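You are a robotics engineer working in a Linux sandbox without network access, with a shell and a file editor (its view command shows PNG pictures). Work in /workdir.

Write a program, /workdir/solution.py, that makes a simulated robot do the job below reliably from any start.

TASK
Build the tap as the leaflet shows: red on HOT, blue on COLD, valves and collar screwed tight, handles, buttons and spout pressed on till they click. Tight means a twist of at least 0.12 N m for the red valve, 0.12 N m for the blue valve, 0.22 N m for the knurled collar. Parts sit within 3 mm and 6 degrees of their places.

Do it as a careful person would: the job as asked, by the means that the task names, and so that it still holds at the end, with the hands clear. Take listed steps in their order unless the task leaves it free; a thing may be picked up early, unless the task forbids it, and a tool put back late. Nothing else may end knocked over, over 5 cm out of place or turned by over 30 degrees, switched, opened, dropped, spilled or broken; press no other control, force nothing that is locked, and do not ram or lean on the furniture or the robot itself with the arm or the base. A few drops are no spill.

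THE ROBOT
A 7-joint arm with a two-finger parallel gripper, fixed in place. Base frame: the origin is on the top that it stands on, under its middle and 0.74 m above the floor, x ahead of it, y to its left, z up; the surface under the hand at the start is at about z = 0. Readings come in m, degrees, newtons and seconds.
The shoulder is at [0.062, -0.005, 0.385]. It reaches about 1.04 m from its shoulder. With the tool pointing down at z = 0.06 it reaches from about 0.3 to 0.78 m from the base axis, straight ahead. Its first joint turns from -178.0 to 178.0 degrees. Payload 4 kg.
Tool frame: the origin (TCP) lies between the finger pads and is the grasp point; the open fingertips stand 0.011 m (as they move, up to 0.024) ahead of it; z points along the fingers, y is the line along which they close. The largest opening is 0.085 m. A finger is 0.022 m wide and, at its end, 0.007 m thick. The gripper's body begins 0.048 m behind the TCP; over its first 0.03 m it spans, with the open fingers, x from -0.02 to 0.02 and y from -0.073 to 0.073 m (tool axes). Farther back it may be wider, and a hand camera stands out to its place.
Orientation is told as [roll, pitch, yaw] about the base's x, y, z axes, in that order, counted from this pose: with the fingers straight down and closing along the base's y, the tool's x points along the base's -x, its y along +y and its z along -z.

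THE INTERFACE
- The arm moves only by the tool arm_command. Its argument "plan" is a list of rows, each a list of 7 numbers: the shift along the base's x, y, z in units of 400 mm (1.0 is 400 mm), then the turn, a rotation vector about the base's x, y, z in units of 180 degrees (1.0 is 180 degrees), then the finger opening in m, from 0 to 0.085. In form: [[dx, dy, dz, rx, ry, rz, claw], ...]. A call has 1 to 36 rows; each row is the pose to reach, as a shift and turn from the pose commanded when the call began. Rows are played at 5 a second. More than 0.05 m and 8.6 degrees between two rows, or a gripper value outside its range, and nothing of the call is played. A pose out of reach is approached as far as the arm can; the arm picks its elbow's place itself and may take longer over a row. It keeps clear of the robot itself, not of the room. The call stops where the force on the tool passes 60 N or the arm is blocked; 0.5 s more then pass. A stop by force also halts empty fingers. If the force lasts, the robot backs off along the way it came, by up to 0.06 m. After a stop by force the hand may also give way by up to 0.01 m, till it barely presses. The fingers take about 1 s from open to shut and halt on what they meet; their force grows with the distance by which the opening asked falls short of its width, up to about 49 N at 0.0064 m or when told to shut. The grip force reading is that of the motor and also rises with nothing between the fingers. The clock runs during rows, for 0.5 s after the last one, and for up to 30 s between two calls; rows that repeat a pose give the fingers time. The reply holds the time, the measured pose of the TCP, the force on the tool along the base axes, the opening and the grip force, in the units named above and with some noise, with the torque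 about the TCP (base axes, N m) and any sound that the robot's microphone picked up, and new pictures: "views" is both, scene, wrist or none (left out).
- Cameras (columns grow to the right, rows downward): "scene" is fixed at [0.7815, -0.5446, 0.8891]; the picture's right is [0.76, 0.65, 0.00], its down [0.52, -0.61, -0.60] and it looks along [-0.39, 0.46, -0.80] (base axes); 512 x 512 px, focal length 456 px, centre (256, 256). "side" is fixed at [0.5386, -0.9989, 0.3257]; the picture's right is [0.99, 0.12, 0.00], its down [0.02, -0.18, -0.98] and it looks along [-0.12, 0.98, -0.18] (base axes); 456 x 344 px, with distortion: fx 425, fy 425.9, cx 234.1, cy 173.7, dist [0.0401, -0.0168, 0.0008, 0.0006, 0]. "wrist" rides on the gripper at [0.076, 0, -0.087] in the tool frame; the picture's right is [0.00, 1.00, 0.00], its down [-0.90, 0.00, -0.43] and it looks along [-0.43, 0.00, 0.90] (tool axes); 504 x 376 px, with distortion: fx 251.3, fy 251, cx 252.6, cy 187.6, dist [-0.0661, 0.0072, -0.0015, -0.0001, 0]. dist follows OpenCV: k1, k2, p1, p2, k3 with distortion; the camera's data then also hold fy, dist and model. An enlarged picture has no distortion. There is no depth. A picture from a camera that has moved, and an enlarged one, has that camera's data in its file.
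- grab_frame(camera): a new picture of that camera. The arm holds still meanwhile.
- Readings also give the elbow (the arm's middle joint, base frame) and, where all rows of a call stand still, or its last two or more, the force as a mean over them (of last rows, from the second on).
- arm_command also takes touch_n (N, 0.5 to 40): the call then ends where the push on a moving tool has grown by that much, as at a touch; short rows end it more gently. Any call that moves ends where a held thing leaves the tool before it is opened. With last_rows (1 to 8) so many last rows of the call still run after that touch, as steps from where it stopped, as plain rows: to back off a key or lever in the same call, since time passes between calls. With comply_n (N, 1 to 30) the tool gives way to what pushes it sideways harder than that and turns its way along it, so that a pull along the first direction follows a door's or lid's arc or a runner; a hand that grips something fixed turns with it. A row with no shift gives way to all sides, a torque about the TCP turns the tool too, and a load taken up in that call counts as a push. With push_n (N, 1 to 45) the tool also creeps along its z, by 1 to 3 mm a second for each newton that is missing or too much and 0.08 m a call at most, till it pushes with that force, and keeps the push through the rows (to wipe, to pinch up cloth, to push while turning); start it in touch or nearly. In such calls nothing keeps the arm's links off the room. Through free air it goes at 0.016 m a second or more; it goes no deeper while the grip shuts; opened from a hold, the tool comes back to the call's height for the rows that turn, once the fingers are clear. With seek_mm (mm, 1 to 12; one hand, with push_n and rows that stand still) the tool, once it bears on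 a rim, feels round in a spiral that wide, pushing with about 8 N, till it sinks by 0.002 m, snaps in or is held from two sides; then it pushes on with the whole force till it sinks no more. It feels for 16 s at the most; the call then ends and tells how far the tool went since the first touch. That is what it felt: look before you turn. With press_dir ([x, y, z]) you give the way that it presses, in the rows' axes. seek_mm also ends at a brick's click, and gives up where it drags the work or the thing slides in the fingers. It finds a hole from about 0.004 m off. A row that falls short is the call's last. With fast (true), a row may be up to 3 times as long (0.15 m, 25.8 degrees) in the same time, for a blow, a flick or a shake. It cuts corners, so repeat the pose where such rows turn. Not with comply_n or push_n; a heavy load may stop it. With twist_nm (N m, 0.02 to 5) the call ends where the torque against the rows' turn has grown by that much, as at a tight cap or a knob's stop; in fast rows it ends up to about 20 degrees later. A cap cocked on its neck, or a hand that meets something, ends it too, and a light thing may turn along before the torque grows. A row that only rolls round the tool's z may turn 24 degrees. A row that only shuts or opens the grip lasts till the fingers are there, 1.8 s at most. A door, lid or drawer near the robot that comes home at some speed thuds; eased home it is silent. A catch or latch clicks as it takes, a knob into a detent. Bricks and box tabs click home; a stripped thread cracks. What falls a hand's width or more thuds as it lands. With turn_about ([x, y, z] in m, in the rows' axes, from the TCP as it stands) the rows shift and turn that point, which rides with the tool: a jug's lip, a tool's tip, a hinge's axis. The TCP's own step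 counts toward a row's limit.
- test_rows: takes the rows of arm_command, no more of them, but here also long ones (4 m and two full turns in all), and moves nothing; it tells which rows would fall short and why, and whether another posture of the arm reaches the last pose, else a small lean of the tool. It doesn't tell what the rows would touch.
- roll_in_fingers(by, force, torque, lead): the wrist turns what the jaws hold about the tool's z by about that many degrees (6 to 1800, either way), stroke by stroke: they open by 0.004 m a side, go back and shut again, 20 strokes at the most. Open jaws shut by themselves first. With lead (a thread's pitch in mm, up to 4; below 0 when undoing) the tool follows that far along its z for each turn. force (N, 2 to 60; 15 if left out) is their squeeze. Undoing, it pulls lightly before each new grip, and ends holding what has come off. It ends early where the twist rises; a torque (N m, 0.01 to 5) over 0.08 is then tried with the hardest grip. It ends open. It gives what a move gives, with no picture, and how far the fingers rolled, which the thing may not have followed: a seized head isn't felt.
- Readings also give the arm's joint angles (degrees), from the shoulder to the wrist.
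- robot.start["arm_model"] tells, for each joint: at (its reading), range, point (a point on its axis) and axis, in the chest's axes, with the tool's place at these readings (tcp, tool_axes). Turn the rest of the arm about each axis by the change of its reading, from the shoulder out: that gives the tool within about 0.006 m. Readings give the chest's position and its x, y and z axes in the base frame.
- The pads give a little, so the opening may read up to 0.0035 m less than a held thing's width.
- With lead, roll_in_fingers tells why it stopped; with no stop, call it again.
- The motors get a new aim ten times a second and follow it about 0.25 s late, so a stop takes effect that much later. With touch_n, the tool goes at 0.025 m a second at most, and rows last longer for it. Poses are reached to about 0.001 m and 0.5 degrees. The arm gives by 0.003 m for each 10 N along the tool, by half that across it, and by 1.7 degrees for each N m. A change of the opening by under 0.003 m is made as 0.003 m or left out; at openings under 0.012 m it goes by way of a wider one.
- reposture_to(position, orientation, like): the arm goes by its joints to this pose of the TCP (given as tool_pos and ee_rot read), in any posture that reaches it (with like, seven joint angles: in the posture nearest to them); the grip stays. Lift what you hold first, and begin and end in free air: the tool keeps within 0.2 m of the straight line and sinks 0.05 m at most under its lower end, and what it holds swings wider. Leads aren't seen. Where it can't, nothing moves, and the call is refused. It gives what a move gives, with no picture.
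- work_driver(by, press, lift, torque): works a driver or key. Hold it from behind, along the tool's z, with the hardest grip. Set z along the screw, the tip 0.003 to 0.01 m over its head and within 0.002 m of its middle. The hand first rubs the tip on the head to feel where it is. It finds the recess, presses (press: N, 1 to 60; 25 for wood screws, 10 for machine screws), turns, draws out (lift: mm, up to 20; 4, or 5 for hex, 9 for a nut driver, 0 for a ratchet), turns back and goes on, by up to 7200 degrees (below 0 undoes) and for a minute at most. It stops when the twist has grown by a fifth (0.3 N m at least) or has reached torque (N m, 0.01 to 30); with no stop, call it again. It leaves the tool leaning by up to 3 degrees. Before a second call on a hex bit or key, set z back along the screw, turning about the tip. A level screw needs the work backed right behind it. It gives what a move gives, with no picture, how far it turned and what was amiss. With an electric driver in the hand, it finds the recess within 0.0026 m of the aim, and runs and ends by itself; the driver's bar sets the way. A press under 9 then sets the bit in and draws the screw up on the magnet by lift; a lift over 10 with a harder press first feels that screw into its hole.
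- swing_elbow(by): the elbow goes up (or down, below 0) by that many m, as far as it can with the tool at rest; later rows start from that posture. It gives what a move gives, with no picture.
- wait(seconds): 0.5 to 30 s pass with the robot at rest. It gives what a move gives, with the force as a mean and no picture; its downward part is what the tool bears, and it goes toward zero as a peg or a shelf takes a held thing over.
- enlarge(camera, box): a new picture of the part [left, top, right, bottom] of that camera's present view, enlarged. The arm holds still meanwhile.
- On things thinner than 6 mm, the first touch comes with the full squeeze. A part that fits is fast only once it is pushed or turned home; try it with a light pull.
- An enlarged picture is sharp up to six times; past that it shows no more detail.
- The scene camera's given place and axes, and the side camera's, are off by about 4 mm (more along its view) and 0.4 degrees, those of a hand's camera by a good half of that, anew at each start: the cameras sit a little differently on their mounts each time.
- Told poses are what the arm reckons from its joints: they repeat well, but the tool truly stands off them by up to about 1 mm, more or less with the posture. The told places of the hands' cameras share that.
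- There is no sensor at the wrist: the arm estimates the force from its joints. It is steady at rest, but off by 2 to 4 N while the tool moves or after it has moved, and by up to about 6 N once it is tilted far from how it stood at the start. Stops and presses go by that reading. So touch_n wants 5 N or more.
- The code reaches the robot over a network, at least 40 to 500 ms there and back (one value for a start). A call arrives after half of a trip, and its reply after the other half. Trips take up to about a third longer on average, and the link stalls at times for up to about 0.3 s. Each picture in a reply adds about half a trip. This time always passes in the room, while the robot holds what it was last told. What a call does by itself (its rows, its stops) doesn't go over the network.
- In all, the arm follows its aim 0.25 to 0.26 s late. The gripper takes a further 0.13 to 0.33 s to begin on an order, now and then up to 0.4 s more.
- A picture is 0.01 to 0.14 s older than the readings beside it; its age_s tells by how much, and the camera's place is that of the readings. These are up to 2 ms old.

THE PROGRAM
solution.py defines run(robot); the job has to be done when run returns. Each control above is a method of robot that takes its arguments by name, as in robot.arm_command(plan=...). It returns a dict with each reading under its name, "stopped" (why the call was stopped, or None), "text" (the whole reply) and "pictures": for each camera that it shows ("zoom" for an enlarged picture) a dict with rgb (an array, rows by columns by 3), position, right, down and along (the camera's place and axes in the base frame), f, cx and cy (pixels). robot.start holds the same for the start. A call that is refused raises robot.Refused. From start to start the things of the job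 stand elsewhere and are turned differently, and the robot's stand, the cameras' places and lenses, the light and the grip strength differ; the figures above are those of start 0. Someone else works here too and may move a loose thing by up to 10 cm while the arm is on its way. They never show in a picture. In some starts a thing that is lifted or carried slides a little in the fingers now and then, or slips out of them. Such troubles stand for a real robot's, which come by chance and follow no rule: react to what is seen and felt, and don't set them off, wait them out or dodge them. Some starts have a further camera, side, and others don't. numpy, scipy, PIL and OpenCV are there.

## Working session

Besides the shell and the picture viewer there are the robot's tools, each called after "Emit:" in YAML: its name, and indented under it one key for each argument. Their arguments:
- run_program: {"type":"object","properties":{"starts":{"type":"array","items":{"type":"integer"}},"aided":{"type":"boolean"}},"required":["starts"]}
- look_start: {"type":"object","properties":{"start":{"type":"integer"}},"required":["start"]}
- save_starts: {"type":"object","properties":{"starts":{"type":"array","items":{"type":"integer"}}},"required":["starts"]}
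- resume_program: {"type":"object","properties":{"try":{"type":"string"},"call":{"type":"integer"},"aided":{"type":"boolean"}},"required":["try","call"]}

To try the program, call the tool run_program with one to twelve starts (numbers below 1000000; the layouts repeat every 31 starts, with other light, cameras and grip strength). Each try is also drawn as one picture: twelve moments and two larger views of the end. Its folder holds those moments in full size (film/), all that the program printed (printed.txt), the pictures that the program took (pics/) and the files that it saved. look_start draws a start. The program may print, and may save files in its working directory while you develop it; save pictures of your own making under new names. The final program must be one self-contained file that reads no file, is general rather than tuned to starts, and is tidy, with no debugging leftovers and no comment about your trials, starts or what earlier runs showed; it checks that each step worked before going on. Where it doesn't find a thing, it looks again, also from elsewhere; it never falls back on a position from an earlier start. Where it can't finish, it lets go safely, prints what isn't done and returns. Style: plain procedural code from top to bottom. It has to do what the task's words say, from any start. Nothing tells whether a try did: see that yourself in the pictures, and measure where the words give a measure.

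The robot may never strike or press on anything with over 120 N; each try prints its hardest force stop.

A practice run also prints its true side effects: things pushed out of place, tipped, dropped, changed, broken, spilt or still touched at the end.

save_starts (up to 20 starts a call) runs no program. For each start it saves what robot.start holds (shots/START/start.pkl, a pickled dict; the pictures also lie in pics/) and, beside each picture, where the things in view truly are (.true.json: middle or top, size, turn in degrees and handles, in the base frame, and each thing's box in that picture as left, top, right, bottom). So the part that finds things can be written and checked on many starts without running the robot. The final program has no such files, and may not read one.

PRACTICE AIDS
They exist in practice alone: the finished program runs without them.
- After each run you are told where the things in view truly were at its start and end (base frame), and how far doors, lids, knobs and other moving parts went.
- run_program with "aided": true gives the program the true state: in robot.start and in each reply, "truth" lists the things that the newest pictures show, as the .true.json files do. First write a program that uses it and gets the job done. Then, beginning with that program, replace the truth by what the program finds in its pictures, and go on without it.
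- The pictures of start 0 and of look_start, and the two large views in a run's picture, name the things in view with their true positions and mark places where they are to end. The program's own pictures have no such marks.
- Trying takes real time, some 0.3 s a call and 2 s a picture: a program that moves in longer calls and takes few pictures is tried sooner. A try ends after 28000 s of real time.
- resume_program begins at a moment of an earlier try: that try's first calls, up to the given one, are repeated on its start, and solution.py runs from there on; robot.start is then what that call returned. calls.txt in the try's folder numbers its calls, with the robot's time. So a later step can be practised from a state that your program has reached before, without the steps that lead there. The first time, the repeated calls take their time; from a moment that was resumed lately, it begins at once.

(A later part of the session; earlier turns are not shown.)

```bash
cd /workdir && cat src/c_things.py src/d_arm.py
```

```text
# ---------------------------------------------------------------- things

ROUND = range(0, 360, 15)


def resting(mesh, tilt, yaw):
    """Pose of a mesh that is tipped by that much and rests with its middle over the origin."""
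    pose = turn(Z, yaw) @ tilt @ shift(-middle_of(mesh))
    return shift(0, 0, -carry(pose, mesh['faces'])[..., 2].min()) @ pose


def new_thing(name, mesh, rough, paint, step, reach, rests):
    """step and reach tell how finely and how far round a patch of its paint a thing is looked for."""
    return SimpleNamespace(name=name, kind=name, mesh=mesh, rough=rough, paint=paint, step=step * MM, reach=reach * MM,
                           rests=rests, tumbles=[], points=surface_points(rough, min(step, 6) * MM), pose=None,
                           size=norm(np.ptp(mesh['faces'], axis=(0, 1))), last_seen=None, done=False)


def new_fixtures():
    board, rack, holder = wood_mesh(280, 100, 20), wood_mesh(120, 40, 16), wood_mesh(50, 50, 32)
    sheet, half_round = leaflet_mesh(), [turn(Z, yaw) for yaw in range(0, 180, 12)]
    return (new_thing('tap', joined(body_mesh(32), board), joined(body_mesh(10), board), BRASS, 7, 70, half_round),
            new_thing('leaflet', sheet, sheet, PAPER, 8, 110, [turn(Z, yaw) for yaw in range(-32, 33, 4)]),
            new_thing('rack', rack, rack, WOOD, 5, 50, half_round),
            new_thing('holder', holder, holder, WOOD, 4, 30, half_round))


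def waist(centre, width, depth, turns, across=X, cost=0, span=(0, 0)):
    """Places to grip, repeated round a part's axis.

    depth is how far the pads reach below the centre; span tells from where to where along the axis they can bear.
    """
    bearing = centre + Z * np.linspace(*span, 6)[:, None]
    return [SimpleNamespace(centre=carry(pose, centre) * MM, bearing=carry(pose, bearing) * MM, across=carry(pose, across),
                            width=width * MM, depth=depth * MM, cost=cost) for pose in (turn(Z, degrees) for degrees in turns)]


def ends(length, depth):
    """Places to grip a part that lies on its side from end to end."""
    return waist((0, 0, length / 2), length, depth, [0], Z, 1) + waist((0, 0, length / 2), length, depth, [0], -Z, 1)


def waists_of(kind):
    if kind == 'valve':
        return (waist((0, 0, 33), 27.7, 10, range(0, 360, 60), span=(-13, -3)) + ends(56, 5.5)
                + waist((0, 0, 33), 24, 10, range(30, 360, 60), span=(-13, -3))
                + waist((0, 0, 45), 7.8, 9, range(0, 360, 30), cost=3, span=(-10, 10))
                + waist((0, 0, 7), 18.8, 9, range(0, 360, 30), cost=3, span=(-5, 10)))
    if kind == 'handle':
        return (waist((0, 0, 14), 58, 9, range(0, 360, 90)) + waist((0, 24, 14), 11.7, 8, range(0, 360, 90))
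                + waist((0, 24, 14), 11.7, 8, range(0, 360, 90), -X))
    if kind == 'spout':
        along = [place for pose in map(spout_line, (40, 120, 150, 180, 210, 240)) for way in (1, -1)
                 for place in waist(pose[:3, 3] / MM, 22, 8, [0], way * pose[:3, 1], 4)]
        return (waist((0, -3, 106), 21, 15, [0]) + waist((0, -3, 106), 21, 15, [0], -X, 1)
                + waist((0, -4.8, 115), 21, 12, [0], X, 1) + waist((0, -4.8, 115), 21, 12, [0], -X, 2)
                + waist((0, 0, 75), 21, 8, ROUND, cost=3, span=(-10, 10)) + along)
    height, width, depth, span, length = {'shroud': (10, 37, 7, (-10, 4), 20), 'button': (10, 19, 4.5, (-4.5, 3.5), 16),
                                          'liner': (27, 32, 4.5, (-4, 4), 31.2), 'collar': (17, 42.8, 7.5, (-17, 6), 24.2)}[kind]
    return waist((0, 0, height), width, depth, ROUND, span=span) + ends(length, 4.5 if kind == 'button' else 7)


def new_part(kind, paint, x):
    """landing is the height at which a part comes to rest on the tap, home that at which it is fast."""
    make, step, reach, period, tilts, landing, home = {
        'valve': (valve_mesh, 3, 33, 60, [(X, 90), (X, 0)], 55, 50),
        'shroud': (shroud_mesh, 2.5, 20, 15, [(X, 0), (X, 90), (X, 180)], 70, 70),
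        'handle': (handle_mesh, 3, 33, 90, [(X, 0), (X, 180), (X, 27), (X, 153)], 94.8, 93),
        'button': (button_mesh, 2, 12, 15, [(X, 0), (X, 90), (X, 50), (X, 180)], 112, 110),
        'liner': (liner_mesh, 2.5, 20, 15, [(X, 0), (X, 82), (X, 180)], 79, 60),
        'collar': (collar_mesh, 2.5, 25, 15, [(X, 0), (X, 90), (X, 180)], 75.2, 70.5),
        'spout': (spout_mesh, 5, 90, 360, [(X, 3), (Y, 90), (Y, -90)], 57, 54)}[kind]
    mesh = make(paint, 32)
    solid = valve_mesh(paint, 32, 0) if kind == 'valve' else mesh
    rests = [[resting(solid, turn(axis, tilt), yaw) for yaw in range(0, 360 if tilt % 180 else period, 15)]
             for axis, tilt in tilts]
    if kind == 'spout':
        rests[0] = [shift(0, 0, 4 * MM) @ rest for rest in rests[0]]
    name = {RED: 'red ', BLUE: 'blue '}.get(paint, '') + kind + {-90: ' on HOT', 0: '', 90: ' on COLD'}[x]
    part = new_thing(name, mesh, make(paint, 12), paint, step, reach, rests[0])
    part.kind, part.solid, part.period, part.tumbles = kind, solid, period, sum(rests[1:], [])
    part.x, part.landing, part.home = x * MM, landing * MM, home * MM
    part.spins = {'handle': (0, 90, 180, 270), 'button': (0, 180) if paint == RED else (0,), 'spout': (0,)}.get(kind, ROUND)
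    part.waists = waists_of(kind)
    return part


def new_parts():
    """The parts in the order of the leaflet."""
    return [new_part(*part) for part in (
        ('valve', RED, -90), ('valve', BLUE, 90), ('shroud', BRASS, -90), ('shroud', BRASS, 90),
        ('handle', RED, -90), ('handle', BLUE, 90), ('button', RED, -90), ('button', BLUE, 90),
        ('liner', WHITE, 0), ('collar', BRASS, 0), ('spout', BRASS, 0))]


def attitudes(part):
    """Poses of a part with its middle at the origin, turned every way in steps of about 20 degrees."""
    return [turn(Z, yaw) @ turn(X, tilt) @ turn(Z, spin) @ shift(-middle_of(part.mesh)) for tilt in range(0, 181, 18)
            for yaw in np.linspace(0, 360, max(round(18 * math.sin(math.radians(tilt))), 1), endpoint=False)
            for spin in np.linspace(0, part.period, round(part.period / 22), endpoint=False)]


def centre_of(thing, pose=None):
    return carry(thing.pose if pose is None else pose, middle_of(thing.mesh))


# ---------------------------------------------------------------- the arm

class Mishap(Exception):
    """A step did not go as it should."""


now = SimpleNamespace()

SHOULDER = np.array([0.06, 0, 0.3847])
UPPER_ARM, FOREARM, HAND = 0.4207, 0.3144, 0.3093
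JOINT_LOW, JOINT_HIGH = np.array([(-165, 165), (-120, 120), (-1, 1), (12, 142), (-165, 165), (-110, 110), (-160, 160)]).T
MARGIN = 0.02
LEVERS = np.radians([0.9, 0.9, 0.6, 0.65, 0.35, 0.35, 0.13])
CORNERS = np.array(list(itertools.product((0, 1), repeat=3)))[:, None]
STAND = surface_points(joined(block((-105, 125), (-130, 227), (0, 102), PLAIN), block((5, 115), (-55, 55), (100, 450), PLAIN),
                              block((-90, -20), (140, 210), (100, 900), PLAIN)), 12 * MM)


def tool_pose(joints):
    a, b, c, d, e, f, g = joints
    upper = shift(SHOULDER) @ turn(Z, a) @ shift(0, -0.0117, 0) @ turn(Y, b) @ turn(Z, -c)
    fore = upper @ shift(0, 0.0127, UPPER_ARM) @ turn(Y, d) @ turn(Z, -e)
    return fore @ shift(0, 0, FOREARM) @ turn(Y, f) @ turn(Z, 180 - g) @ shift(0, 0, HAND)


def postures(tool):
    """The sets of joint angles that reach a pose with the elbow straight up and with room to spare."""
    wrist = tool[:3, 3] - HAND * tool[:3, 2] - SHOULDER
    bend = math.acos(np.clip((wrist @ wrist - UPPER_ARM ** 2 - FOREARM ** 2) / (2 * UPPER_ARM * FOREARM), -1, 1))
    lean = (math.atan2(math.hypot(*wrist[:2]), wrist[2])
            - math.atan2(FOREARM * math.sin(bend), UPPER_ARM + FOREARM * math.cos(bend)))
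    a, b, d = heading(wrist), math.degrees(lean), math.degrees(bend)
    rest = (turn(Z, a) @ turn(Y, b + d))[:3, :3].T @ tool[:3, :3]
    e, f, g = -heading(rest[:, 2]), math.degrees(math.acos(np.clip(rest[2, 2], -1, 1))), heading(rest[2])
    both = wrapped(np.array([[a, b, 0, d, e, f, g], [a, b, 0, d, e + 180, -f, g + 180]]))
    return list(both[((both > JOINT_LOW) & (both < JOINT_HIGH)).all(1)])


def joint_span(start, end):
    return np.abs(end - start).max()


def fingertip(opening):
    """How far the fingertips stand ahead of the grasp point."""
    return math.sqrt(0.0575 ** 2 - (opening / 2 - 0.0066) ** 2) - 0.0338


def arm_boxes(joints, opening):
    """Low and high corners of boxes in the tool's frame: fingers, gripper, camera, wrist, forearm and elbow."""
    w, t = opening / 2 / MM, fingertip(opening) / MM
    finger = [((-11, w, t - 38), (11, w + 7, t)), ((-11, w + 7, t - 38), (11, w + 14, t - 6)),
              ((-17, w, -48), (17, w + 34, t - 37)), ((-22, w + 6, -48), (22, 64 + w / 4, max(t - 59, -47)))]
    other = [((low[0], -high[1], low[2]), (high[0], -low[1], high[2])) for low, high in finger]
    body = [((-22, -64 - w / 4, -98), (22, 64 + w / 4, -47)), ((-60, -48, -170), (42, 48, -78)),
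            ((35, -20, -126), (105, 20, -76)), ((30, -52, -170), (80, 52, -134)), ((-52, -52, -365), (52, 52, -170))]
    forearm = (turn(Y, joints[5]) @ turn(Z, 180 - joints[6]))[2, :3]
    links = [-Z * HAND / MM - forearm * along + [[-half], [half]] for along, half in ((100, 55), (200, 55), (314, 70))]
    return np.array(finger + other + body + links) * MM


def present_boxes(joints):
    """The arm's boxes, and after them those of the part that it holds."""
    pieces = np.array_split(carry(now.hold, now.held.points), 1 + int(now.held.size / 0.04)) if now.held else []
    return np.array([*arm_boxes(joints, now.width), *[(piece.min(0), piece.max(0)) for piece in pieces]])


def known_things(*left_out):
    return [thing for thing in now.things
            if thing.pose is not None and thing is not now.held and all(thing is not other for other in left_out)]


def obstacles(*left_out):
    return np.concatenate([STAND] + [carry(thing.pose, thing.points) for thing in known_things(*left_out)])


def clearance(tool, boxes, points, enough):
    """Distance from boxes that ride on the tool to the nearest point, up to enough."""
    local = tool[:3, :3].T @ (points - tool[:3, 3]).T
    for group in (boxes[:8], boxes[8:13], boxes[13:]):
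        low, high = group[:, 0, :, None], group[:, 1, :, None]
        near = local[:, ((local > low.min(0) - enough) & (local < high.max(0) + enough)).all(0)]
        outside = np.maximum(np.maximum(low - near, near - high), 0)
        enough = min(enough, math.sqrt((outside ** 2).sum(1).min(initial=1)))
    return enough


def headroom(tool, boxes):
    """Height of the boxes over the table; nothing, where they leave the space round the tap."""
    corners = carry(tool, boxes[:, 0] + CORNERS * (boxes[:, 1] - boxes[:, 0]))
    if now.tap.pose is not None and (carry(inverse(now.tap.pose), corners)[..., :2] > (0.68, 0.46)).any():
        return 0
    return corners[..., 2].min()


def take_readings(reply):
    now.tool = shift(reply['tool_pos'])
    now.tool[:3, :3] = Rotation.from_euler('xyz', reply['ee_rot'], degrees=True).as_matrix() * [-1, 1, -1]
    now.joints, now.force = np.array(reply['joint angles']), np.array(reply['force'])
    now.width, now.stop = min(reply['gripper_width'], 0.085), reply['stopped']
    for sound in re.findall('snap|click|pop', str(reply.get('heard'))):
        now.clicked = sound != 'pop'


def miss(goal):
    """How far the fingers are from where they would be in that pose."""
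    return norm(goal[:3, 3] - now.tool[:3, 3]) + 0.03 * math.radians(norm(turn_between(now.tool, goal)))


def command(control, aim=None, **arguments):
    """Call a control. Rows count from the pose last commanded, so that is kept track of as now.aim."""
    try:
        take_readings(getattr(now.robot, control)(**arguments))
    except now.robot.Refused as refusal:
        raise Mishap(f'{control} was refused: {refusal}')
    if aim is None or now.stop or miss(aim) > 3 * MM:
        now.aim, now.aim_weight = now.tool, 0
    else:
        now.aim_weight = 8 if control == 'reposture_to' else now.aim_weight + 1
        now.aim = shift((now.tool[:3, 3] - aim[:3, 3]) / now.aim_weight) @ aim


def stand_still():
    command('arm_command', now.aim, plan=[[0, 0, 0, 0, 0, 0, now.opening]])


def push_down(force, **options):
    """Open fingers spread a little under the load, and are left so lest they drag what they bear on."""
    command('arm_command', plan=[[0, 0, 0, 0, 0, 0, now.opening]] * 12, push_n=force, press_dir=[0, 0, -1], **options)
    if now.opening:
        now.opening = now.width


def set_fingers(opening):
    if abs(opening - now.opening) > MM:
        now.opening = float(min(opening, 0.085))
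        stand_still()


def move(goal, step=0.04, **options):
    """Move the hand along a straight line. It may be stopped by a touch that is asked for, but by nothing else."""
    slide, spin = goal[:3, 3] - now.aim[:3, 3], turn_between(now.aim, goal)
    count = min(36, 1 + int(max(norm(slide) / step, norm(spin) / 8)))
    shares = np.arange(1, count + 1)[:, None] / count
    plan = np.c_[shares * slide / 0.4, shares * spin / 180, 0 * shares + now.opening]
    command('arm_command', goal, plan=plan.tolist(), **options)
    if now.stop and not options:
        raise Mishap(now.stop)


def lifted(pose, height):
    return shift(0, 0, height) @ pose


def settle(goal):
    for _ in range(3):
        move(goal)
        if miss(goal) < MM:
            return
    if miss(goal) > 3 * MM:
        raise Mishap('the hand does not get to its place')


def ease_off():
    """Raise the hand till it hardly presses."""
    for _ in range(3):
        if now.force[2] > 6:
            move(lifted(now.aim, (now.force[2] - 3) * 0.3 * MM))


def line_is_clear(start, end, joints, points):
    """Whether the hand can go straight without coming much nearer to anything than it is at the start."""
    boxes, slide, spin = present_boxes(joints), end[:3, 3] - start[:3, 3], turn_between(start, end)
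    needed = clearance(start, boxes, points, 12 * MM) - 2 * MM
    for share in np.linspace(0, 1, 2 + int(norm(slide) / 0.01 + norm(spin) / 3))[1:]:
        tool = shift(share * slide) @ turn_about(start[:3, 3], spin, share) @ start
        if clearance(tool, boxes, points, 12 * MM) < needed or headroom(tool, boxes) <= 0:
            return False
    return True


def swing_top(start, end, points, margin):
    """How high the hand gets in a swing between two postures; infinite if it comes that near to anything."""
    way, top = np.linspace(start, end, 2 + int(np.abs(end - start) @ LEVERS / (1.25 * margin))), 0
    for joints in [*way[::-4], *way]:
        tool, boxes = tool_pose(joints), present_boxes(joints)
        if headroom(tool, boxes) < 0.03 or clearance(tool, boxes, points, margin) < margin:
            return math.inf
        top = max(top, tool[2, 3])
    return top


def can_swing(start, end, points, margin):
    return swing_top(start, end, points, margin) < math.inf


def ways_out(tool, joints, points, margin=MARGIN):
    """Poses in the open, with their joint angles, to which the hand can back straight off; the nearest first."""
    if can_swing(joints, joints, points, margin):
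        yield tool, joints
    slants = [unit(rise * Z + side) for rise in (1.5, 0.3) for side in circle(8)]
    for distance in (0.04, 0.08, 0.14, 0.2):
        for way in (Z, -tool[:3, 2], *slants):
            pose = shift(distance * way) @ tool
            nearest = min(postures(pose), key=lambda other: joint_span(joints, other), default=None)
            if (nearest is not None and can_swing(nearest, nearest, points, margin)
                    and line_is_clear(tool, pose, joints, points)):
                yield pose, nearest
                break


def has_way_out(tool, joints, points):
    return any(ways_out(tool, joints, points))


def back_off():
    for pose, _ in ways_out(now.tool, now.joints, obstacles()):
        if miss(pose) > 0.06:
            return move(pose)


def spread_fingers(opening):
    """Set the empty fingers, at a distance from whatever they would meet."""
    if clearance(now.tool, arm_boxes(now.joints, opening), obstacles(), 3 * MM) < 3 * MM and opening > now.opening:
        back_off()
    set_fingers(opening)


def swing(end):
    """Go to these joint angles, all joints together, in stages that tip a held part only a little."""
    downs = [tool_pose(joints)[2, :3] for joints in np.linspace(now.joints, end, 12)]
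    tipping = sum(angle_between(a, b) for a, b in zip(downs, downs[1:])) if now.held else 0
    for joints in np.linspace(now.joints, end, 2 + int(max(joint_span(now.joints[:6], end[:6]) / 60, tipping / 30)))[1:]:
        tool = tool_pose(joints)
        orientation = Rotation.from_matrix(tool[:3, :3] * [-1, 1, -1]).as_euler('xyz', degrees=True)
        try:
            command('reposture_to', tool, position=tool[:3, 3].tolist(), orientation=orientation.tolist(),
                    like=joints.tolist())
        except Mishap:
            for step in np.linspace(now.joints, joints, 6)[1:]:
                move(tool_pose(step))
        if now.stop:
            raise Mishap(now.stop)


def routes(first, last):
    """Ways between two postures, as lists of postures: direct, or by a posture near the middle."""
    yield [first, last]
    for b, d, e, f in itertools.product((0, -8, -16, -26, -40), (0, -20, 20), (0, -50, 50), (0, -30, 30)):
        bend = (first + last) / 2 * (1, 1, 0, 1, 1, 1, 1) + (0, b, 0, d, e, f, 0)
        if ((bend > JOINT_LOW) & (bend < JOINT_HIGH)).all():
            yield [first, bend, last]


def winding_route(first, last, points, margin):
    """A way between two postures, found by growing trees of clear swings from both till they meet."""
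    def nearest(tree, joints):
        return min(tree, key=lambda branch: norm((branch[-1] - joints) * LEVERS))

    low = np.maximum(np.minimum(first, last) - (25, 50, 0, 40, 70, 50, 40), JOINT_LOW)
    high = np.minimum(np.maximum(first, last) + (25, 10, 0, 20, 70, 50, 40), JOINT_HIGH)
    trees = [[first]], [[last]]
    for side in (0, 1) * 400:
        aim = now.dice.uniform(low, high) * (1, 1, 0, 1, 1, 1, 1)
        branch = nearest(trees[side], aim)
        tip = branch[-1] + (aim - branch[-1]) * now.dice.uniform(0.05, 0.6)
        if can_swing(branch[-1], tip, points, margin):
            trees[side].append(branch + [tip])
            other = nearest(trees[1 - side], tip)
            if can_swing(tip, other[-1], points, margin):
                route = branch + [tip] + other[::-1]
                return straightened(route[::-1] if side else route, points, margin)
    return None


def straightened(route, points, margin):
    for index in range(len(route) - 1, 0, -1):
        if index == 1 or can_swing(route[0], route[index], points, margin):
            return [route[0], *straightened(route[index:], points, margin)]
    return route


def best_route(goal, joints, points, reluctance, margin):
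    """The pose to back off to and the postures to swing through on a short, low and clear way to a goal."""
    def judge(option):
        top = max(swing_top(a, b, points, margin) for a, b in zip(option[1], option[1][1:]))
        return (10 if now.held else 1) * (top - max(now.tool[2, 3], goal[2, 3])), option

    def clear_ends(pose, posture):
        return [(other, angles, norm(other[:3, 3] - pose[:3, 3]))
                for other, angles in itertools.islice(ways_out(pose, posture, points, margin), 3)]

    pairs = list(itertools.product(clear_ends(now.tool, now.joints), clear_ends(goal, joints)))
    best = cheapest([(reluctance * out + 2 * back + norm(np.diff(route, axis=0) * LEVERS).sum() + 0.1 * len(route),
                      (pose, route)) for (pose, first, out), (_, last, back) in pairs
                     for route in routes(first, last)], judge, 0.1)[1]
    if best or not pairs:
        return best
    (pose, first, _), (_, last, _) = pairs[0]
    route = winding_route(first, last, points, margin)
    return route and (pose, route)


def travel(goal, joints):
    """Take the hand to a pose and posture by a way that is clear of everything known."""
    points = obstacles()
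    if (miss(goal) < 0.1 and norm(turn_between(now.tool, goal)) < 20 and joint_span(now.joints, joints) < 70
            and line_is_clear(now.tool, goal, joints, points)):
        return move(goal)
    for reluctance in (2, 100, 100):
        way = (best_route(goal, joints, points, reluctance, MARGIN)
               or best_route(goal, joints, points, reluctance, MARGIN / 2))
        if not way:
            break
        start, route = way
        if miss(start) < MM:
            for posture in route[1:]:
                swing(posture)
            return move(goal)
        move(start)
    raise Mishap('there is no clear way for the arm')


def cheapest(options, judge, slack=0.5):
    """Of (cost, option) pairs the best, as (cost, result); judge(option) gives a further cost and the result."""
    best, possible = (math.inf, None), 0
    for cost, option in sorted(options, key=lambda pair: pair[0]):
        if cost + slack >= best[0] or possible >= 16:
            break
        further, result = judge(option)
        possible += further < math.inf
        if cost + further < best[0]:
            best = (cost + further, result)
    return best


def awkwardness(tool, rise, start):
    """Cost of working with the hand between a pose and one so much higher, and the joint angles at the top.

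    After the same mishap has come again and again, chance has a say in the cost, so that other ways get tried.
    """
    best = (math.inf, None)
    for low, high in itertools.product(postures(tool), postures(lifted(tool, rise))):
        cost = (0.8 * (angle_between(tool[:3, 2], -Z) / 30) ** 2 + joint_span(start, high) / 120
                + (joint_span(low, high) / 40) ** 2 + 1 - ramp(min(abs(low[5]), abs(high[5])), 3, 18))
        best = min(best, (cost + now.repeats * now.dice.random(), high), key=lambda pair: pair[0])
    return best


def go_to_any(poses, costs, rise=0):
    """Travel to the handiest of some poses, or so much above it. Returns the one chosen."""
    points = obstacles()

    def judge(option):
        top = lifted(option[0], rise)
        boxes = present_boxes(option[1])
        gap = min(clearance(top, boxes, points, 0.02), headroom(top, boxes))
        return (0.02 - gap) * 100 if gap > 5 * MM and has_way_out(top, option[1], points) else math.inf, option

    rated = [(awkwardness(pose, rise, now.joints), pose) for pose in poses]
    choice = cheapest([(cost + more, (pose, joints)) for ((cost, joints), pose), more in zip(rated, costs)], judge)[1]
    if choice is None:
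        raise Mishap('the place is out of reach')
    travel(lifted(choice[0], rise), choice[1])
    return choice[0]


def hand_pose(point, side, tilt=0):
    """The tool at a point, with its camera towards that side; tilt lifts the camera."""
    return shift(point) @ turn(Z, side) @ turn(Y, -tilt) @ turn(X, 180)
```

```bash
cd /workdir && cat src/e_look.py src/f_plan.py
```

```text
# ---------------------------------------------------------------- finding

LIKE_ENOUGH = 0.45


def new_camera(name, picture):
    pose = camera_pose(picture)
    return SimpleNamespace(
        mount=inverse(now.tool) @ pose if name == 'wrist' else pose, fix=np.eye(4), grey=common_colour(picture['rgb']),
        lens=np.array([[picture['f'], 0, picture['cx']], [0, picture['f'], picture['cy']], [0, 0, 1]]),
        distortion=np.array(picture.get('dist', np.zeros(5))), size=np.array(picture['rgb'].shape[1::-1], float))


def look(name, point=None, window=0.0):
    """A new view through a camera: all of it, or a window of that height round a point."""
    camera = now.cameras[name]
    middle = half = camera.size / 2
    if point is not None:
        pose = (now.tool if name == 'wrist' else np.eye(4)) @ camera.mount @ camera.fix
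        local = np.maximum(carry(inverse(pose), point), (-1, -1, 0.02))
        half = half * np.clip(window * camera.lens[0, 0] * norm(local) / local[2] ** 2 / camera.size[1], 1 / 6, 1)
        middle = cv2.projectPoints(local, np.zeros(3), np.zeros(3), camera.lens, camera.distortion)[0].ravel()
        middle = np.clip(middle, half, camera.size - half)
    box = np.clip([middle - half, middle + half], 0, camera.size).ravel()
    picture = now.robot.enlarge(camera=name, box=box.tolist())['pictures']['zoom']
    boxes = arm_boxes(now.joints, now.width)[:9 if name == 'wrist' else None] / MM
    arm = placed(joined(*[block(*box.T, PLAIN) for box in boxes]), now.tool)
    view = new_view(picture, camera_pose(picture) @ camera.fix, camera.grey, arm)
    view.camera = name
    hide(view, arm, 2)
    return view


def other_meshes(*left_out):
    meshes = [placed(thing.rough, thing.pose) for thing in known_things(*left_out)]
    if now.held and all(now.held is not thing for thing in left_out):
        meshes.append(placed(now.held.rough, now.tool @ now.hold))
    return meshes


def on_table(points):
    if now.tap.pose is None:
        return norm(points) < 1.1
    return (abs(carry(inverse(now.tap.pose), points)[:, :2]) < (0.65, 0.42)).all(1)


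def likeness(views, thing, pose, play, start, axes=np.eye(4)):
    """Fit a thing near that pose. Returns how like the pictures it is, from 0 to 1, and the fitted pose."""
    others = other_meshes(thing)
    pose, edges = fit(views, thing.mesh, pose, play, start, axes, others)
    return min(edges, colour_match(views[0], placed(thing.mesh, pose), others) + 0.15), pose


def examine(views, thing, poses, reach):
    """The best fit for a thing that rests within reach of one of these poses, and its likeness."""
    pose = best_match(views, thing, poses, thing.step / 2, reach)[1]
    poses = [turn_about(centre_of(thing, pose), Z, yaw) @ pose for yaw in (0, -3, 3, -6, 6)]
    pose = best_match(views, thing, poses, thing.step / 3, 2 * thing.step)[1]
    tip = {'valve': 5, 'spout': 2, 'tap': 0.1, 'leaflet': 0.1}.get(thing.kind, 1.5)
    return likeness(views, thing, pose, [4 * MM, 4 * MM, 1.5 * MM, tip, tip, 4], thing.step)


def close_looks(view, thing, rests):
    """Close views of the likeliest places for a thing in a wide view, each with the poses to try there."""
    if thing.kind == 'leaflet':
        places = carry(now.tap.pose, [(x, y, 0) for x in (-0.2, 0, 0.2) for y in (0.2, 0.4)])
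    else:
        places = blobs(view, thing.paint, centre_of(thing, rests[0])[2], thing.step, 0.8 * thing.reach, on_table)
    matches = best_first(best_match([view], thing, [shift(*place[:2], 0) @ rest for rest in rests], thing.step, thing.reach)
                         for place in places[:40])
    tried = [centre_of(other) for other in known_things() if other.size < 0.1]
    for score, pose in matches[:6]:
        centre = centre_of(thing, pose)
        if score > 0.2 and all(norm(centre - place) > 0.012 for place in tried):
            tried.append(centre)
            yield (look(view.camera, centre, thing.size + 0.025),
                   [shift(*centre[:2], 0) @ rest for rest in rests] if thing.size < 0.1 else [pose])


def without_known(view, spared=()):
    for mesh in other_meshes():
        hide(view, mesh, 1, spared)
    return view


def find_in(camera, wanted):
    """Look for things in a camera's whole view, and make sure of each in a close view."""
    view = without_known(look(camera))
    for thing in wanted:
        facing = turn(Z, heading(now.tap.pose[:, 0]) if thing.kind == 'leaflet' else 0)
        for close, poses in close_looks(view, thing, [facing @ rest for rest in thing.rests]):
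            score, pose = examine([close], thing, poses, 4 * thing.step)
            if score > LIKE_ENOUGH:
                thing.pose = pose
                hide(view, placed(thing.rough, pose), 1)
                break


def view_from_above(point, distance, earlier=()):
    """Take the wrist camera to where it has a free view down on a point, and another one than it had earlier."""
    mount, points, poses, costs = now.cameras['wrist'].mount, obstacles(), [], []
    for side, tilt in itertools.product(range(-180, 180, 30), (0, 15, 30, 45, 60)):
        tool = hand_pose(point, heading(point - SHOULDER) + side, tilt) @ shift(-carry(mount, distance * Z))
        seen = carry(inverse(tool @ mount), points)
        blocked = ((norm(seen[:, :2]) < 0.02) & (seen[:, 2] < distance - 0.03)).any()
        alike = any(angle_between((tool @ mount)[:3, 2], point - view.pose[:3, 3]) < 32 for view in earlier)
        poses.append(tool)
        costs.append(abs(side) / 90 + 4 * blocked + 8 * alike)
    go_to_any(poses, costs)


def lookouts(hint=None):
    """Move the arm over more and more of the table, and name the cameras to look through meanwhile."""
    yield 'scene'
    places = [(carry(now.tap.pose, (x, y, 0)), 0.42) for y in (0.12, -0.2) for x in (0, -0.33, 0.33)]
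    if hint is not None:
        places = sorted(places + [(hint * (1, 1, 0), 0.34)], key=lambda place: norm(place[0] - hint))
    for index, (place, distance) in enumerate(places):
        try:
            view_from_above(place, distance)
        except Mishap:
            continue
        yield from ('wrist', 'scene') if index % 2 == 0 else ('wrist',)


def find(wanted):
    for camera in lookouts():
        find_in(camera, [thing for thing in wanted if thing.pose is None])
        if all(thing.pose is not None for thing in wanted):
            break


def on_column(part, point):
    """Whether a point is at or over the top of the column that a part goes on."""
    x, y, z = carry(inverse(now.tap.pose), point)
    return math.hypot(x - part.x, y) < 0.04 and z > 0.06


def within_column(part, pose):
    """Whether a pose would have a part lower on its column than it can get."""
    x, y, z = carry(inverse(now.tap.pose), centre_of(part, pose))
    return math.hypot(x - part.x, y) < 0.02 and z < part.home + middle_of(part.mesh)[2] - 5 * MM and part.kind != 'spout'


def refined(views, part, pose):
    """Likeness and pose of a part that is roughly in that pose in some views."""
    for degrees in (9, 6, 4):
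        poses = [turn_about(centre_of(part, pose), axis, degrees) @ pose for axis in (0 * X, X, -X, Y, -Y, Z, -Z)]
        pose = search(views, part.rough, poses, part.step / 2, grid(part.step / 2, part.step, part.step))[0][1]
    return likeness(views, part, pose, [3 * MM] * 3 + [6] * 3, part.step)


def pin_down(part, point):
    """Measure from two sides a part that lies near a point in any way at all, if it is there."""
    part.pose, part.last_seen, views, reach = None, point, [], 0.015 + part.size / 4
    spread_fingers(0.085)
    poses = [shift(point) @ attitude for attitude in attitudes(part)]
    for rise in (0, reach):
        view_from_above(point, 0.2 + part.size, views)
        view = look('wrist', point, part.size + 0.07)
        views.append(view if on_column(part, point) else without_known(view, (WOOD, PLAIN)))
        matches = search(views, part.rough, poses, part.step, grid(part.step, reach, rise))
        poses = [pose for _, pose in matches if not within_column(part, pose)][:50]
    fits = [examine(views, part, [shift(*point[:2], 0) @ rest for rest in part.rests + part.tumbles], reach)]
    while poses and len(fits) < 6:
        fits.append(refined(views, part, poses[0]))
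        poses = [pose for pose in poses if angle_between(pose[:3, 2], poses[0][:3, 2]) > 25
                 or part.kind == 'spout' and angle_between(pose[:3, 0], poses[0][:3, 0]) > 25]
    for score, pose in best_first(fits):
        if score > LIKE_ENOUGH and carry(pose, part.points)[:, 2].min() > -5 * MM and not within_column(part, pose):
            part.pose = pose
            break


def find_again(part):
    """Look for a part that was dropped or moved; first on its column, if that is where it was last."""
    if part.last_seen is not None and on_column(part, part.last_seen):
        pin_down(part, carry(now.tap.pose @ shift(part.x, 0, part.landing), middle_of(part.mesh)))
    for camera in lookouts(part.last_seen) if part.pose is None else ():
        sightings = []
        for close, poses in close_looks(without_known(look(camera), (WOOD, PLAIN)), part, part.rests + part.tumbles):
            sightings.append(best_match([without_known(close, (WOOD, PLAIN))], part, poses, part.step / 2, 4 * part.step))
            if sightings[-1][0] > 0.5:
                break
        for score, pose in best_first(sightings)[:2]:
            if score > 0.25 and part.pose is None:
                pin_down(part, centre_of(part, pose))
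        if part.pose is not None:
            break
    if part.pose is None:
        raise Mishap('it was not found')


def find_tap():
    """Find the tap in the scene camera's view and tell its HOT side by the labels; the arm makes way if need be."""
    tap, labels = now.tap, labels_mesh()
    for side in (None, 0, -60, 60):
        if side is not None:
            move(lifted(now.tool, max(0.4 - now.tool[2, 3], 0)))
            swing(np.array([side, -5, 0, 95, 0, 90, 0]))
        tap.pose = None
        find_in('scene', [tap])
        if tap.pose is not None:
            view = look('scene', centre_of(tap), 0.3)
            ways = [tap.pose, tap.pose @ turn(Z, 180)]
            inks = [ink_share(view, placed(labels, pose), other_meshes()) for pose in ways]
            if max(inks) > 2 * min(inks) + 0.03:
                tap.pose = ways[np.argmax(inks)]
                return
    tap.pose = None
    raise Mishap('the tap was not found')


def correct_camera(views, play, sway, start):
    """Fit the tap and the camera's mount together."""
    told = views[0].pose
    body = body_mesh(32) if views[0].camera == 'wrist' else now.tap.mesh
    now.tap.pose, edges = fit(views, body, now.tap.pose, play, start, others=other_meshes(now.tap), sway=sway)
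    camera = now.cameras[views[0].camera]
    camera.fix = camera.fix @ inverse(told) @ views[0].pose
    return edges


def measure_tap():
    """Look at the tap from all round, to learn its place and how the cameras truly sit."""
    tap, views = now.tap, []
    tap.pose = shift(*tap.pose[:2, 3], 0) @ turn(Z, heading(tap.pose[:, 0]))
    set_fingers(0.085)
    outwards = heading(tap.pose[:3, 3] - SHOULDER)
    for side, tilt in ((-120, 0), (0, 0), (120, 0), (60, -30)):
        options = list(itertools.product((0, -20, 20, -40, 40), (0.16, 0.2, 0.25)))
        go_to_any([hand_pose(carry(tap.pose, (0, 0, 0.06)), outwards + side + more, tilt) @ shift(0, 0, 0.06 - height)
                   for more, height in options], [abs(more) / 10 + 30 * height for more, height in options])
        if not views:
            tap.pose = best_match([look('wrist')], tap, [tap.pose], 1.5 * MM, 0.025)[1]
        views += [look('wrist', carry(tap.pose, (x, 0, 0.05)), 0.085) for x in (-0.09, 0, 0.09)]
    if correct_camera(views, [5 * MM, 5 * MM, 0.3 * MM, 0.03, 0.03, 1], [3 * MM] * 3 + [0.4] * 3, 3 * MM) < 0.3:
        raise Mishap('the tap does not look as it should')
    views = [look('scene', carry(tap.pose, (x, 0, 0.03)), 0.18) for x in (-0.07, 0.07)]
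    correct_camera(views, [0] * 6, [6 * MM] * 3 + [0.4] * 3, 8 * MM)


def get_to_know_the_table():
    find_tap()
    find([now.leaflet])
    measure_tap()
    score, pose = examine([look('scene')], now.leaflet, [now.leaflet.pose], 0.03) if now.leaflet.pose is not None else (0, None)
    if score > LIKE_ENOUGH:
        now.leaflet.pose = pose
    order = ['spout', 'rack', 'handle', 'collar', 'shroud', 'valve', 'button', 'liner']
    wanted = sorted([thing for thing in now.things if thing.kind in order], key=lambda thing: order.index(thing.kind))
    find(wanted)
    if wanted[0].pose is not None:
        now.holder.pose = shift(*wanted[0].pose[:2, 3], 0) @ turn(Z, heading(wanted[0].pose[:, 0]))


# ---------------------------------------------------------------- choosing grips

LIFT = 0.055


def grips(part, pose):
    """Ways to hold a part that rests in that pose: a cost, the tool's pose and the waist."""
    for place in part.waists:
        across = pose[:3, :3] @ place.across
        if abs(across[2]) > 0.4:
            continue
        down = unit(across[2] * across - Z)
        level = shift(carry(pose, place.centre))
        level[:3, :3] = np.c_[np.cross(across, down), across, down]
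        for tilt in (0, 15, -15, 30, -30, 45, -45, 60):
            sine, cosine = abs(math.sin(math.radians(tilt))), math.cos(math.radians(tilt))
            half = min(22 * MM, place.depth / (sine + 1e-9)) / 2
            on_pad = (np.sign(tilt) * (half - 11 * MM), 0, fingertip(place.width) - (place.depth - half * sine) / cosine)
            leaning = turn(Y, tilt) @ shift(-np.array(on_pad))
            for aside, up in itertools.product((0, 4, -4, 7, -7), (0, 0.45)):
                tool = level @ shift(aside * MM, 0, -up * place.depth) @ leaning
                x, _, z = carry(inverse(tool) @ pose, place.bearing).T
                if np.minimum(11 * MM - abs(x), fingertip(place.width) - z).max() > 2.5 * MM:
                    yield place.cost + (aside / 4) ** 2 + 3 * up, tool, place


def way_off(part, tool):
    """The direction in which the open hand leaves a part. A finger under the spout's arch cannot go straight up."""
    return -tool[:3, 2] if part.kind == 'spout' else Z


def tightness(gap):
    return 5 * (1 - gap / (8 * MM)) ** 2


def finger_room(tool, joints, width, rise, own, others, way=Z):
    """Cost of coming along a line to a pose between things and shutting the fingers there, and the best opening."""
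    shut = arm_boxes(joints, width)
    most = clearance(tool, shut, others, 8 * MM) if headroom(tool, shut) > MM else 0
    points, best = np.concatenate([own, others]), (MM, None)
    for spare in (16 * MM, 10 * MM, 6 * MM):
        gap, boxes = min(most, spare / 2), arm_boxes(joints, width + spare)
        for distance in (0, 0.012, 0.03, rise):
            if gap > best[0]:
                gap = clearance(shift(distance * way) @ tool, boxes, points, gap)
        if gap > best[0]:
            best = (gap, width + spare)
    if best[1] and has_way_out(shift(rise * way) @ tool, joints, others):
        return tightness(best[0]), best[1]
    return math.inf, None


def stack_top(part):
    """Height of the column that a part goes on, with what is on it already."""
    below = [other for other in now.parts if other.done and other.x == part.x]
    return max([0.07 if part.x else 0.082] + [other.home + other.mesh['faces'][..., 2].max() for other in below])


def seats(part):
    """The poses in which a part may come to rest on the tap, and how far over them it hovers first."""
    poses = [now.tap.pose @ shift(part.x, 0, part.landing) @ turn(Z, spin) for spin in part.spins]
    return poses, stack_top(part) + 0.03 - part.landing


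def choose_put(part, hold, width, targets, rise, start, others):
    """The best of some poses to put a part in that is held in this way, and its cost."""
    def judge(option):
        target, tool, joints = option
        fall = np.clip(1.5 * MM - headroom(tool, arm_boxes(joints, width)), 0, 8 * MM)
        target, tool = lifted(target, fall), lifted(tool, fall)
        cost, opening = finger_room(tool, joints, width, rise, carry(target, part.points), others, way_off(part, tool))
        return cost + fall / (4 * MM), SimpleNamespace(target=target, joints=joints, opening=opening, rise=rise)

    options = []
    for target in targets:
        tool = target @ inverse(hold)
        cost, joints = awkwardness(tool, rise, start) if tool[2, 2] < -0.4 else (math.inf, None)
        options.append((cost, (target, tool, joints)))
    return cheapest(options, judge, 1)


def choose_grip(part, pose, targets_for, others):
    """The best grip on a part in that pose that also lets it be put in one of the poses from targets_for."""
    def judge(option):
        tool, place, joints = option
        if clearance(tool, arm_boxes(joints, place.width + 3 * MM), own, MM) == 0:
            return math.inf, None
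        cost, opening = finger_room(tool, joints, place.width, LIFT, own, others)
        hold = inverse(tool) @ pose
        if opening:
            cost += choose_put(part, hold, place.width, *targets_for(tool, place), joints, others)[0]
        return cost, SimpleNamespace(hold=hold, width=place.width, joints=joints, opening=opening)

    own, options = carry(pose, part.points), []
    for extra, tool, place in grips(part, pose):
        cost, joints = awkwardness(tool, LIFT, now.joints)
        options.append((cost + extra, (tool, place, joints)))
    return cheapest(options, judge, 1.5)[1]


def grip_for_seat(part, pose, others):
    on_tap, rise = seats(part)
    return choose_grip(part, pose, lambda _, place: (on_tap if norm(place.centre[:2]) < 5 * MM else [], rise), others)


def can_grip(part, pose, others):
    return choose_grip(part, pose, lambda *_: ([pose], LIFT), others) is not None


def free_spots(part, others):
    """A few places on the table with room all round, in easy reach and away from its edges."""
    offsets = np.array(list(itertools.product(np.arange(-0.5, 0.51, 0.025), np.arange(-0.3, 0.2, 0.025), [0])))
    spots, others = carry(now.tap.pose, offsets) * (1, 1, 0), others[::3]
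    room = np.array([(norm(others[:, :2] - spot[:2]) - 0.7 * np.minimum(others[:, 2], 0.15)).min() for spot in spots])
    costs = (5 * abs(norm((spots - SHOULDER)[:, :2]) - 0.52) + norm(spots - centre_of(part)) + 2 * norm(offsets)
             + 10 * np.maximum(0.2 - spots[:, 0], 0) + 60 * np.maximum(0.035 + part.size / 2 - room, 0))
    for _ in range(3):
        spot = spots[np.argmin(costs)]
        costs[norm(spots - spot) < 0.1] = math.inf
        yield spot


def table_poses(part, pose, spot, across=X, tilt=None):
    """Poses at a spot in which to put a part down: as it lies in that pose, or tipped about the fingers' line."""
    change = 0 if tilt is None else angle_between(pose[:3, 2], Z) - tilt
    for way in (1, -1):
        attitude = turn(across, way * change) @ shift(-pose[:3, 3]) @ pose
        if tilt is None or abs(angle_between(attitude[:3, 2], Z) - tilt) < 12:
            first = resting(part.solid, attitude, 0)
            return [shift(spot) @ turn(Z, yaw) @ first for yaw in ROUND]
    return []


def plan_pick(part):
    """A grip that takes a part to the tap or else to a free spot, where it lies more upright or can be gripped better."""
    def righted(tool, _=None):
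        return table_poses(part, part.pose, spot, tool[:3, 1], 0 if tilt < 105 else tilt - 103), LIFT

    others, tilt = obstacles(part), angle_between(part.pose[:3, 2], Z)
    grip, part.detour = grip_for_seat(part, part.pose, others), []
    if grip or not can_grip(part, part.pose, others):
        return grip
    for spot in free_spots(part, others):
        grip = part.kind not in ('valve', 'spout') and choose_grip(part, part.pose, righted, others)
        if grip:
            part.detour = righted(part.pose @ inverse(grip.hold))[0]
            return grip
        poses = table_poses(part, part.pose, spot)
        part.detour = [pose for pose in poses[::2] if grip_for_seat(part, pose, others)] or poses
        grip = choose_grip(part, part.pose, lambda *_: (part.detour, LIFT), others)
        if grip:
            return grip
    return None


def slides_for(part, others):
    """Shifts over the table by which a part runs into nothing, with costs: best is where it can then be gripped."""
    own, tree = carry(part.pose, part.points)[::4], KDTree(others)
    for slide in np.concatenate([0.05 * circle(16), 0.1 * circle(16)]):
        rooms = [tree.query(own + share * slide)[0].min() for share in (0, 0.05, 0.1, 0.2, 0.4, 0.6, 0.8, 1)]
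        if min(rooms) > min(rooms[0] - MM, 5 * MM):
            pose = shift(slide) @ part.pose
            yield (10 * norm(centre_of(part, pose) - centre_of(now.tap)) + 20 * norm(slide) - 300 * min(rooms[-1], 0.04)
                   + (0 if can_grip(part, pose, others) else 20)), slide


def plan_drag(part):
    """Where to set the shut fingertips on a part, in which posture, and how to draw it to where it has more room."""
    def judge(option):
        tool, joints, slide = option
        start, end = lifted(tool, LIFT), shift(slide) @ tool
        way = [start, lifted(tool, 0.02), lifted(tool, -3 * MM), shift(slide / 2) @ tool, end, lifted(end, LIFT)]
        boxes = arm_boxes(joints, 0)
        if headroom(tool, boxes) < 8 * MM or not all(map(postures, way)):
            return math.inf, None
        gap = min(clearance(pose, boxes, others, 8 * MM) for pose in way)
        return tightness(gap) if gap > MM and has_way_out(start, joints, others) else math.inf, option

    own, others, options = carry(part.pose, part.points), obstacles(part), []
    top, slides = own[own[:, 2] > own[:, 2].max() - 2 * MM].mean(0), list(slides_for(part, others))
    for side, tilt, spin in itertools.product(ROUND, (0, 20, 40, 55), (0, 90, 180, 270)):
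        tool = hand_pose(top, side, tilt) @ turn(Z, spin)
        tool = tool @ shift(*np.sign(tool[2, :2].round(2)) * (11 * MM, 7 * MM), -fingertip(0))
        cost, joints = awkwardness(tool, LIFT, now.joints)
        options += [(cost + more, (tool, joints, slide)) for more, slide in slides]
    return cheapest(options, judge)[1]
```

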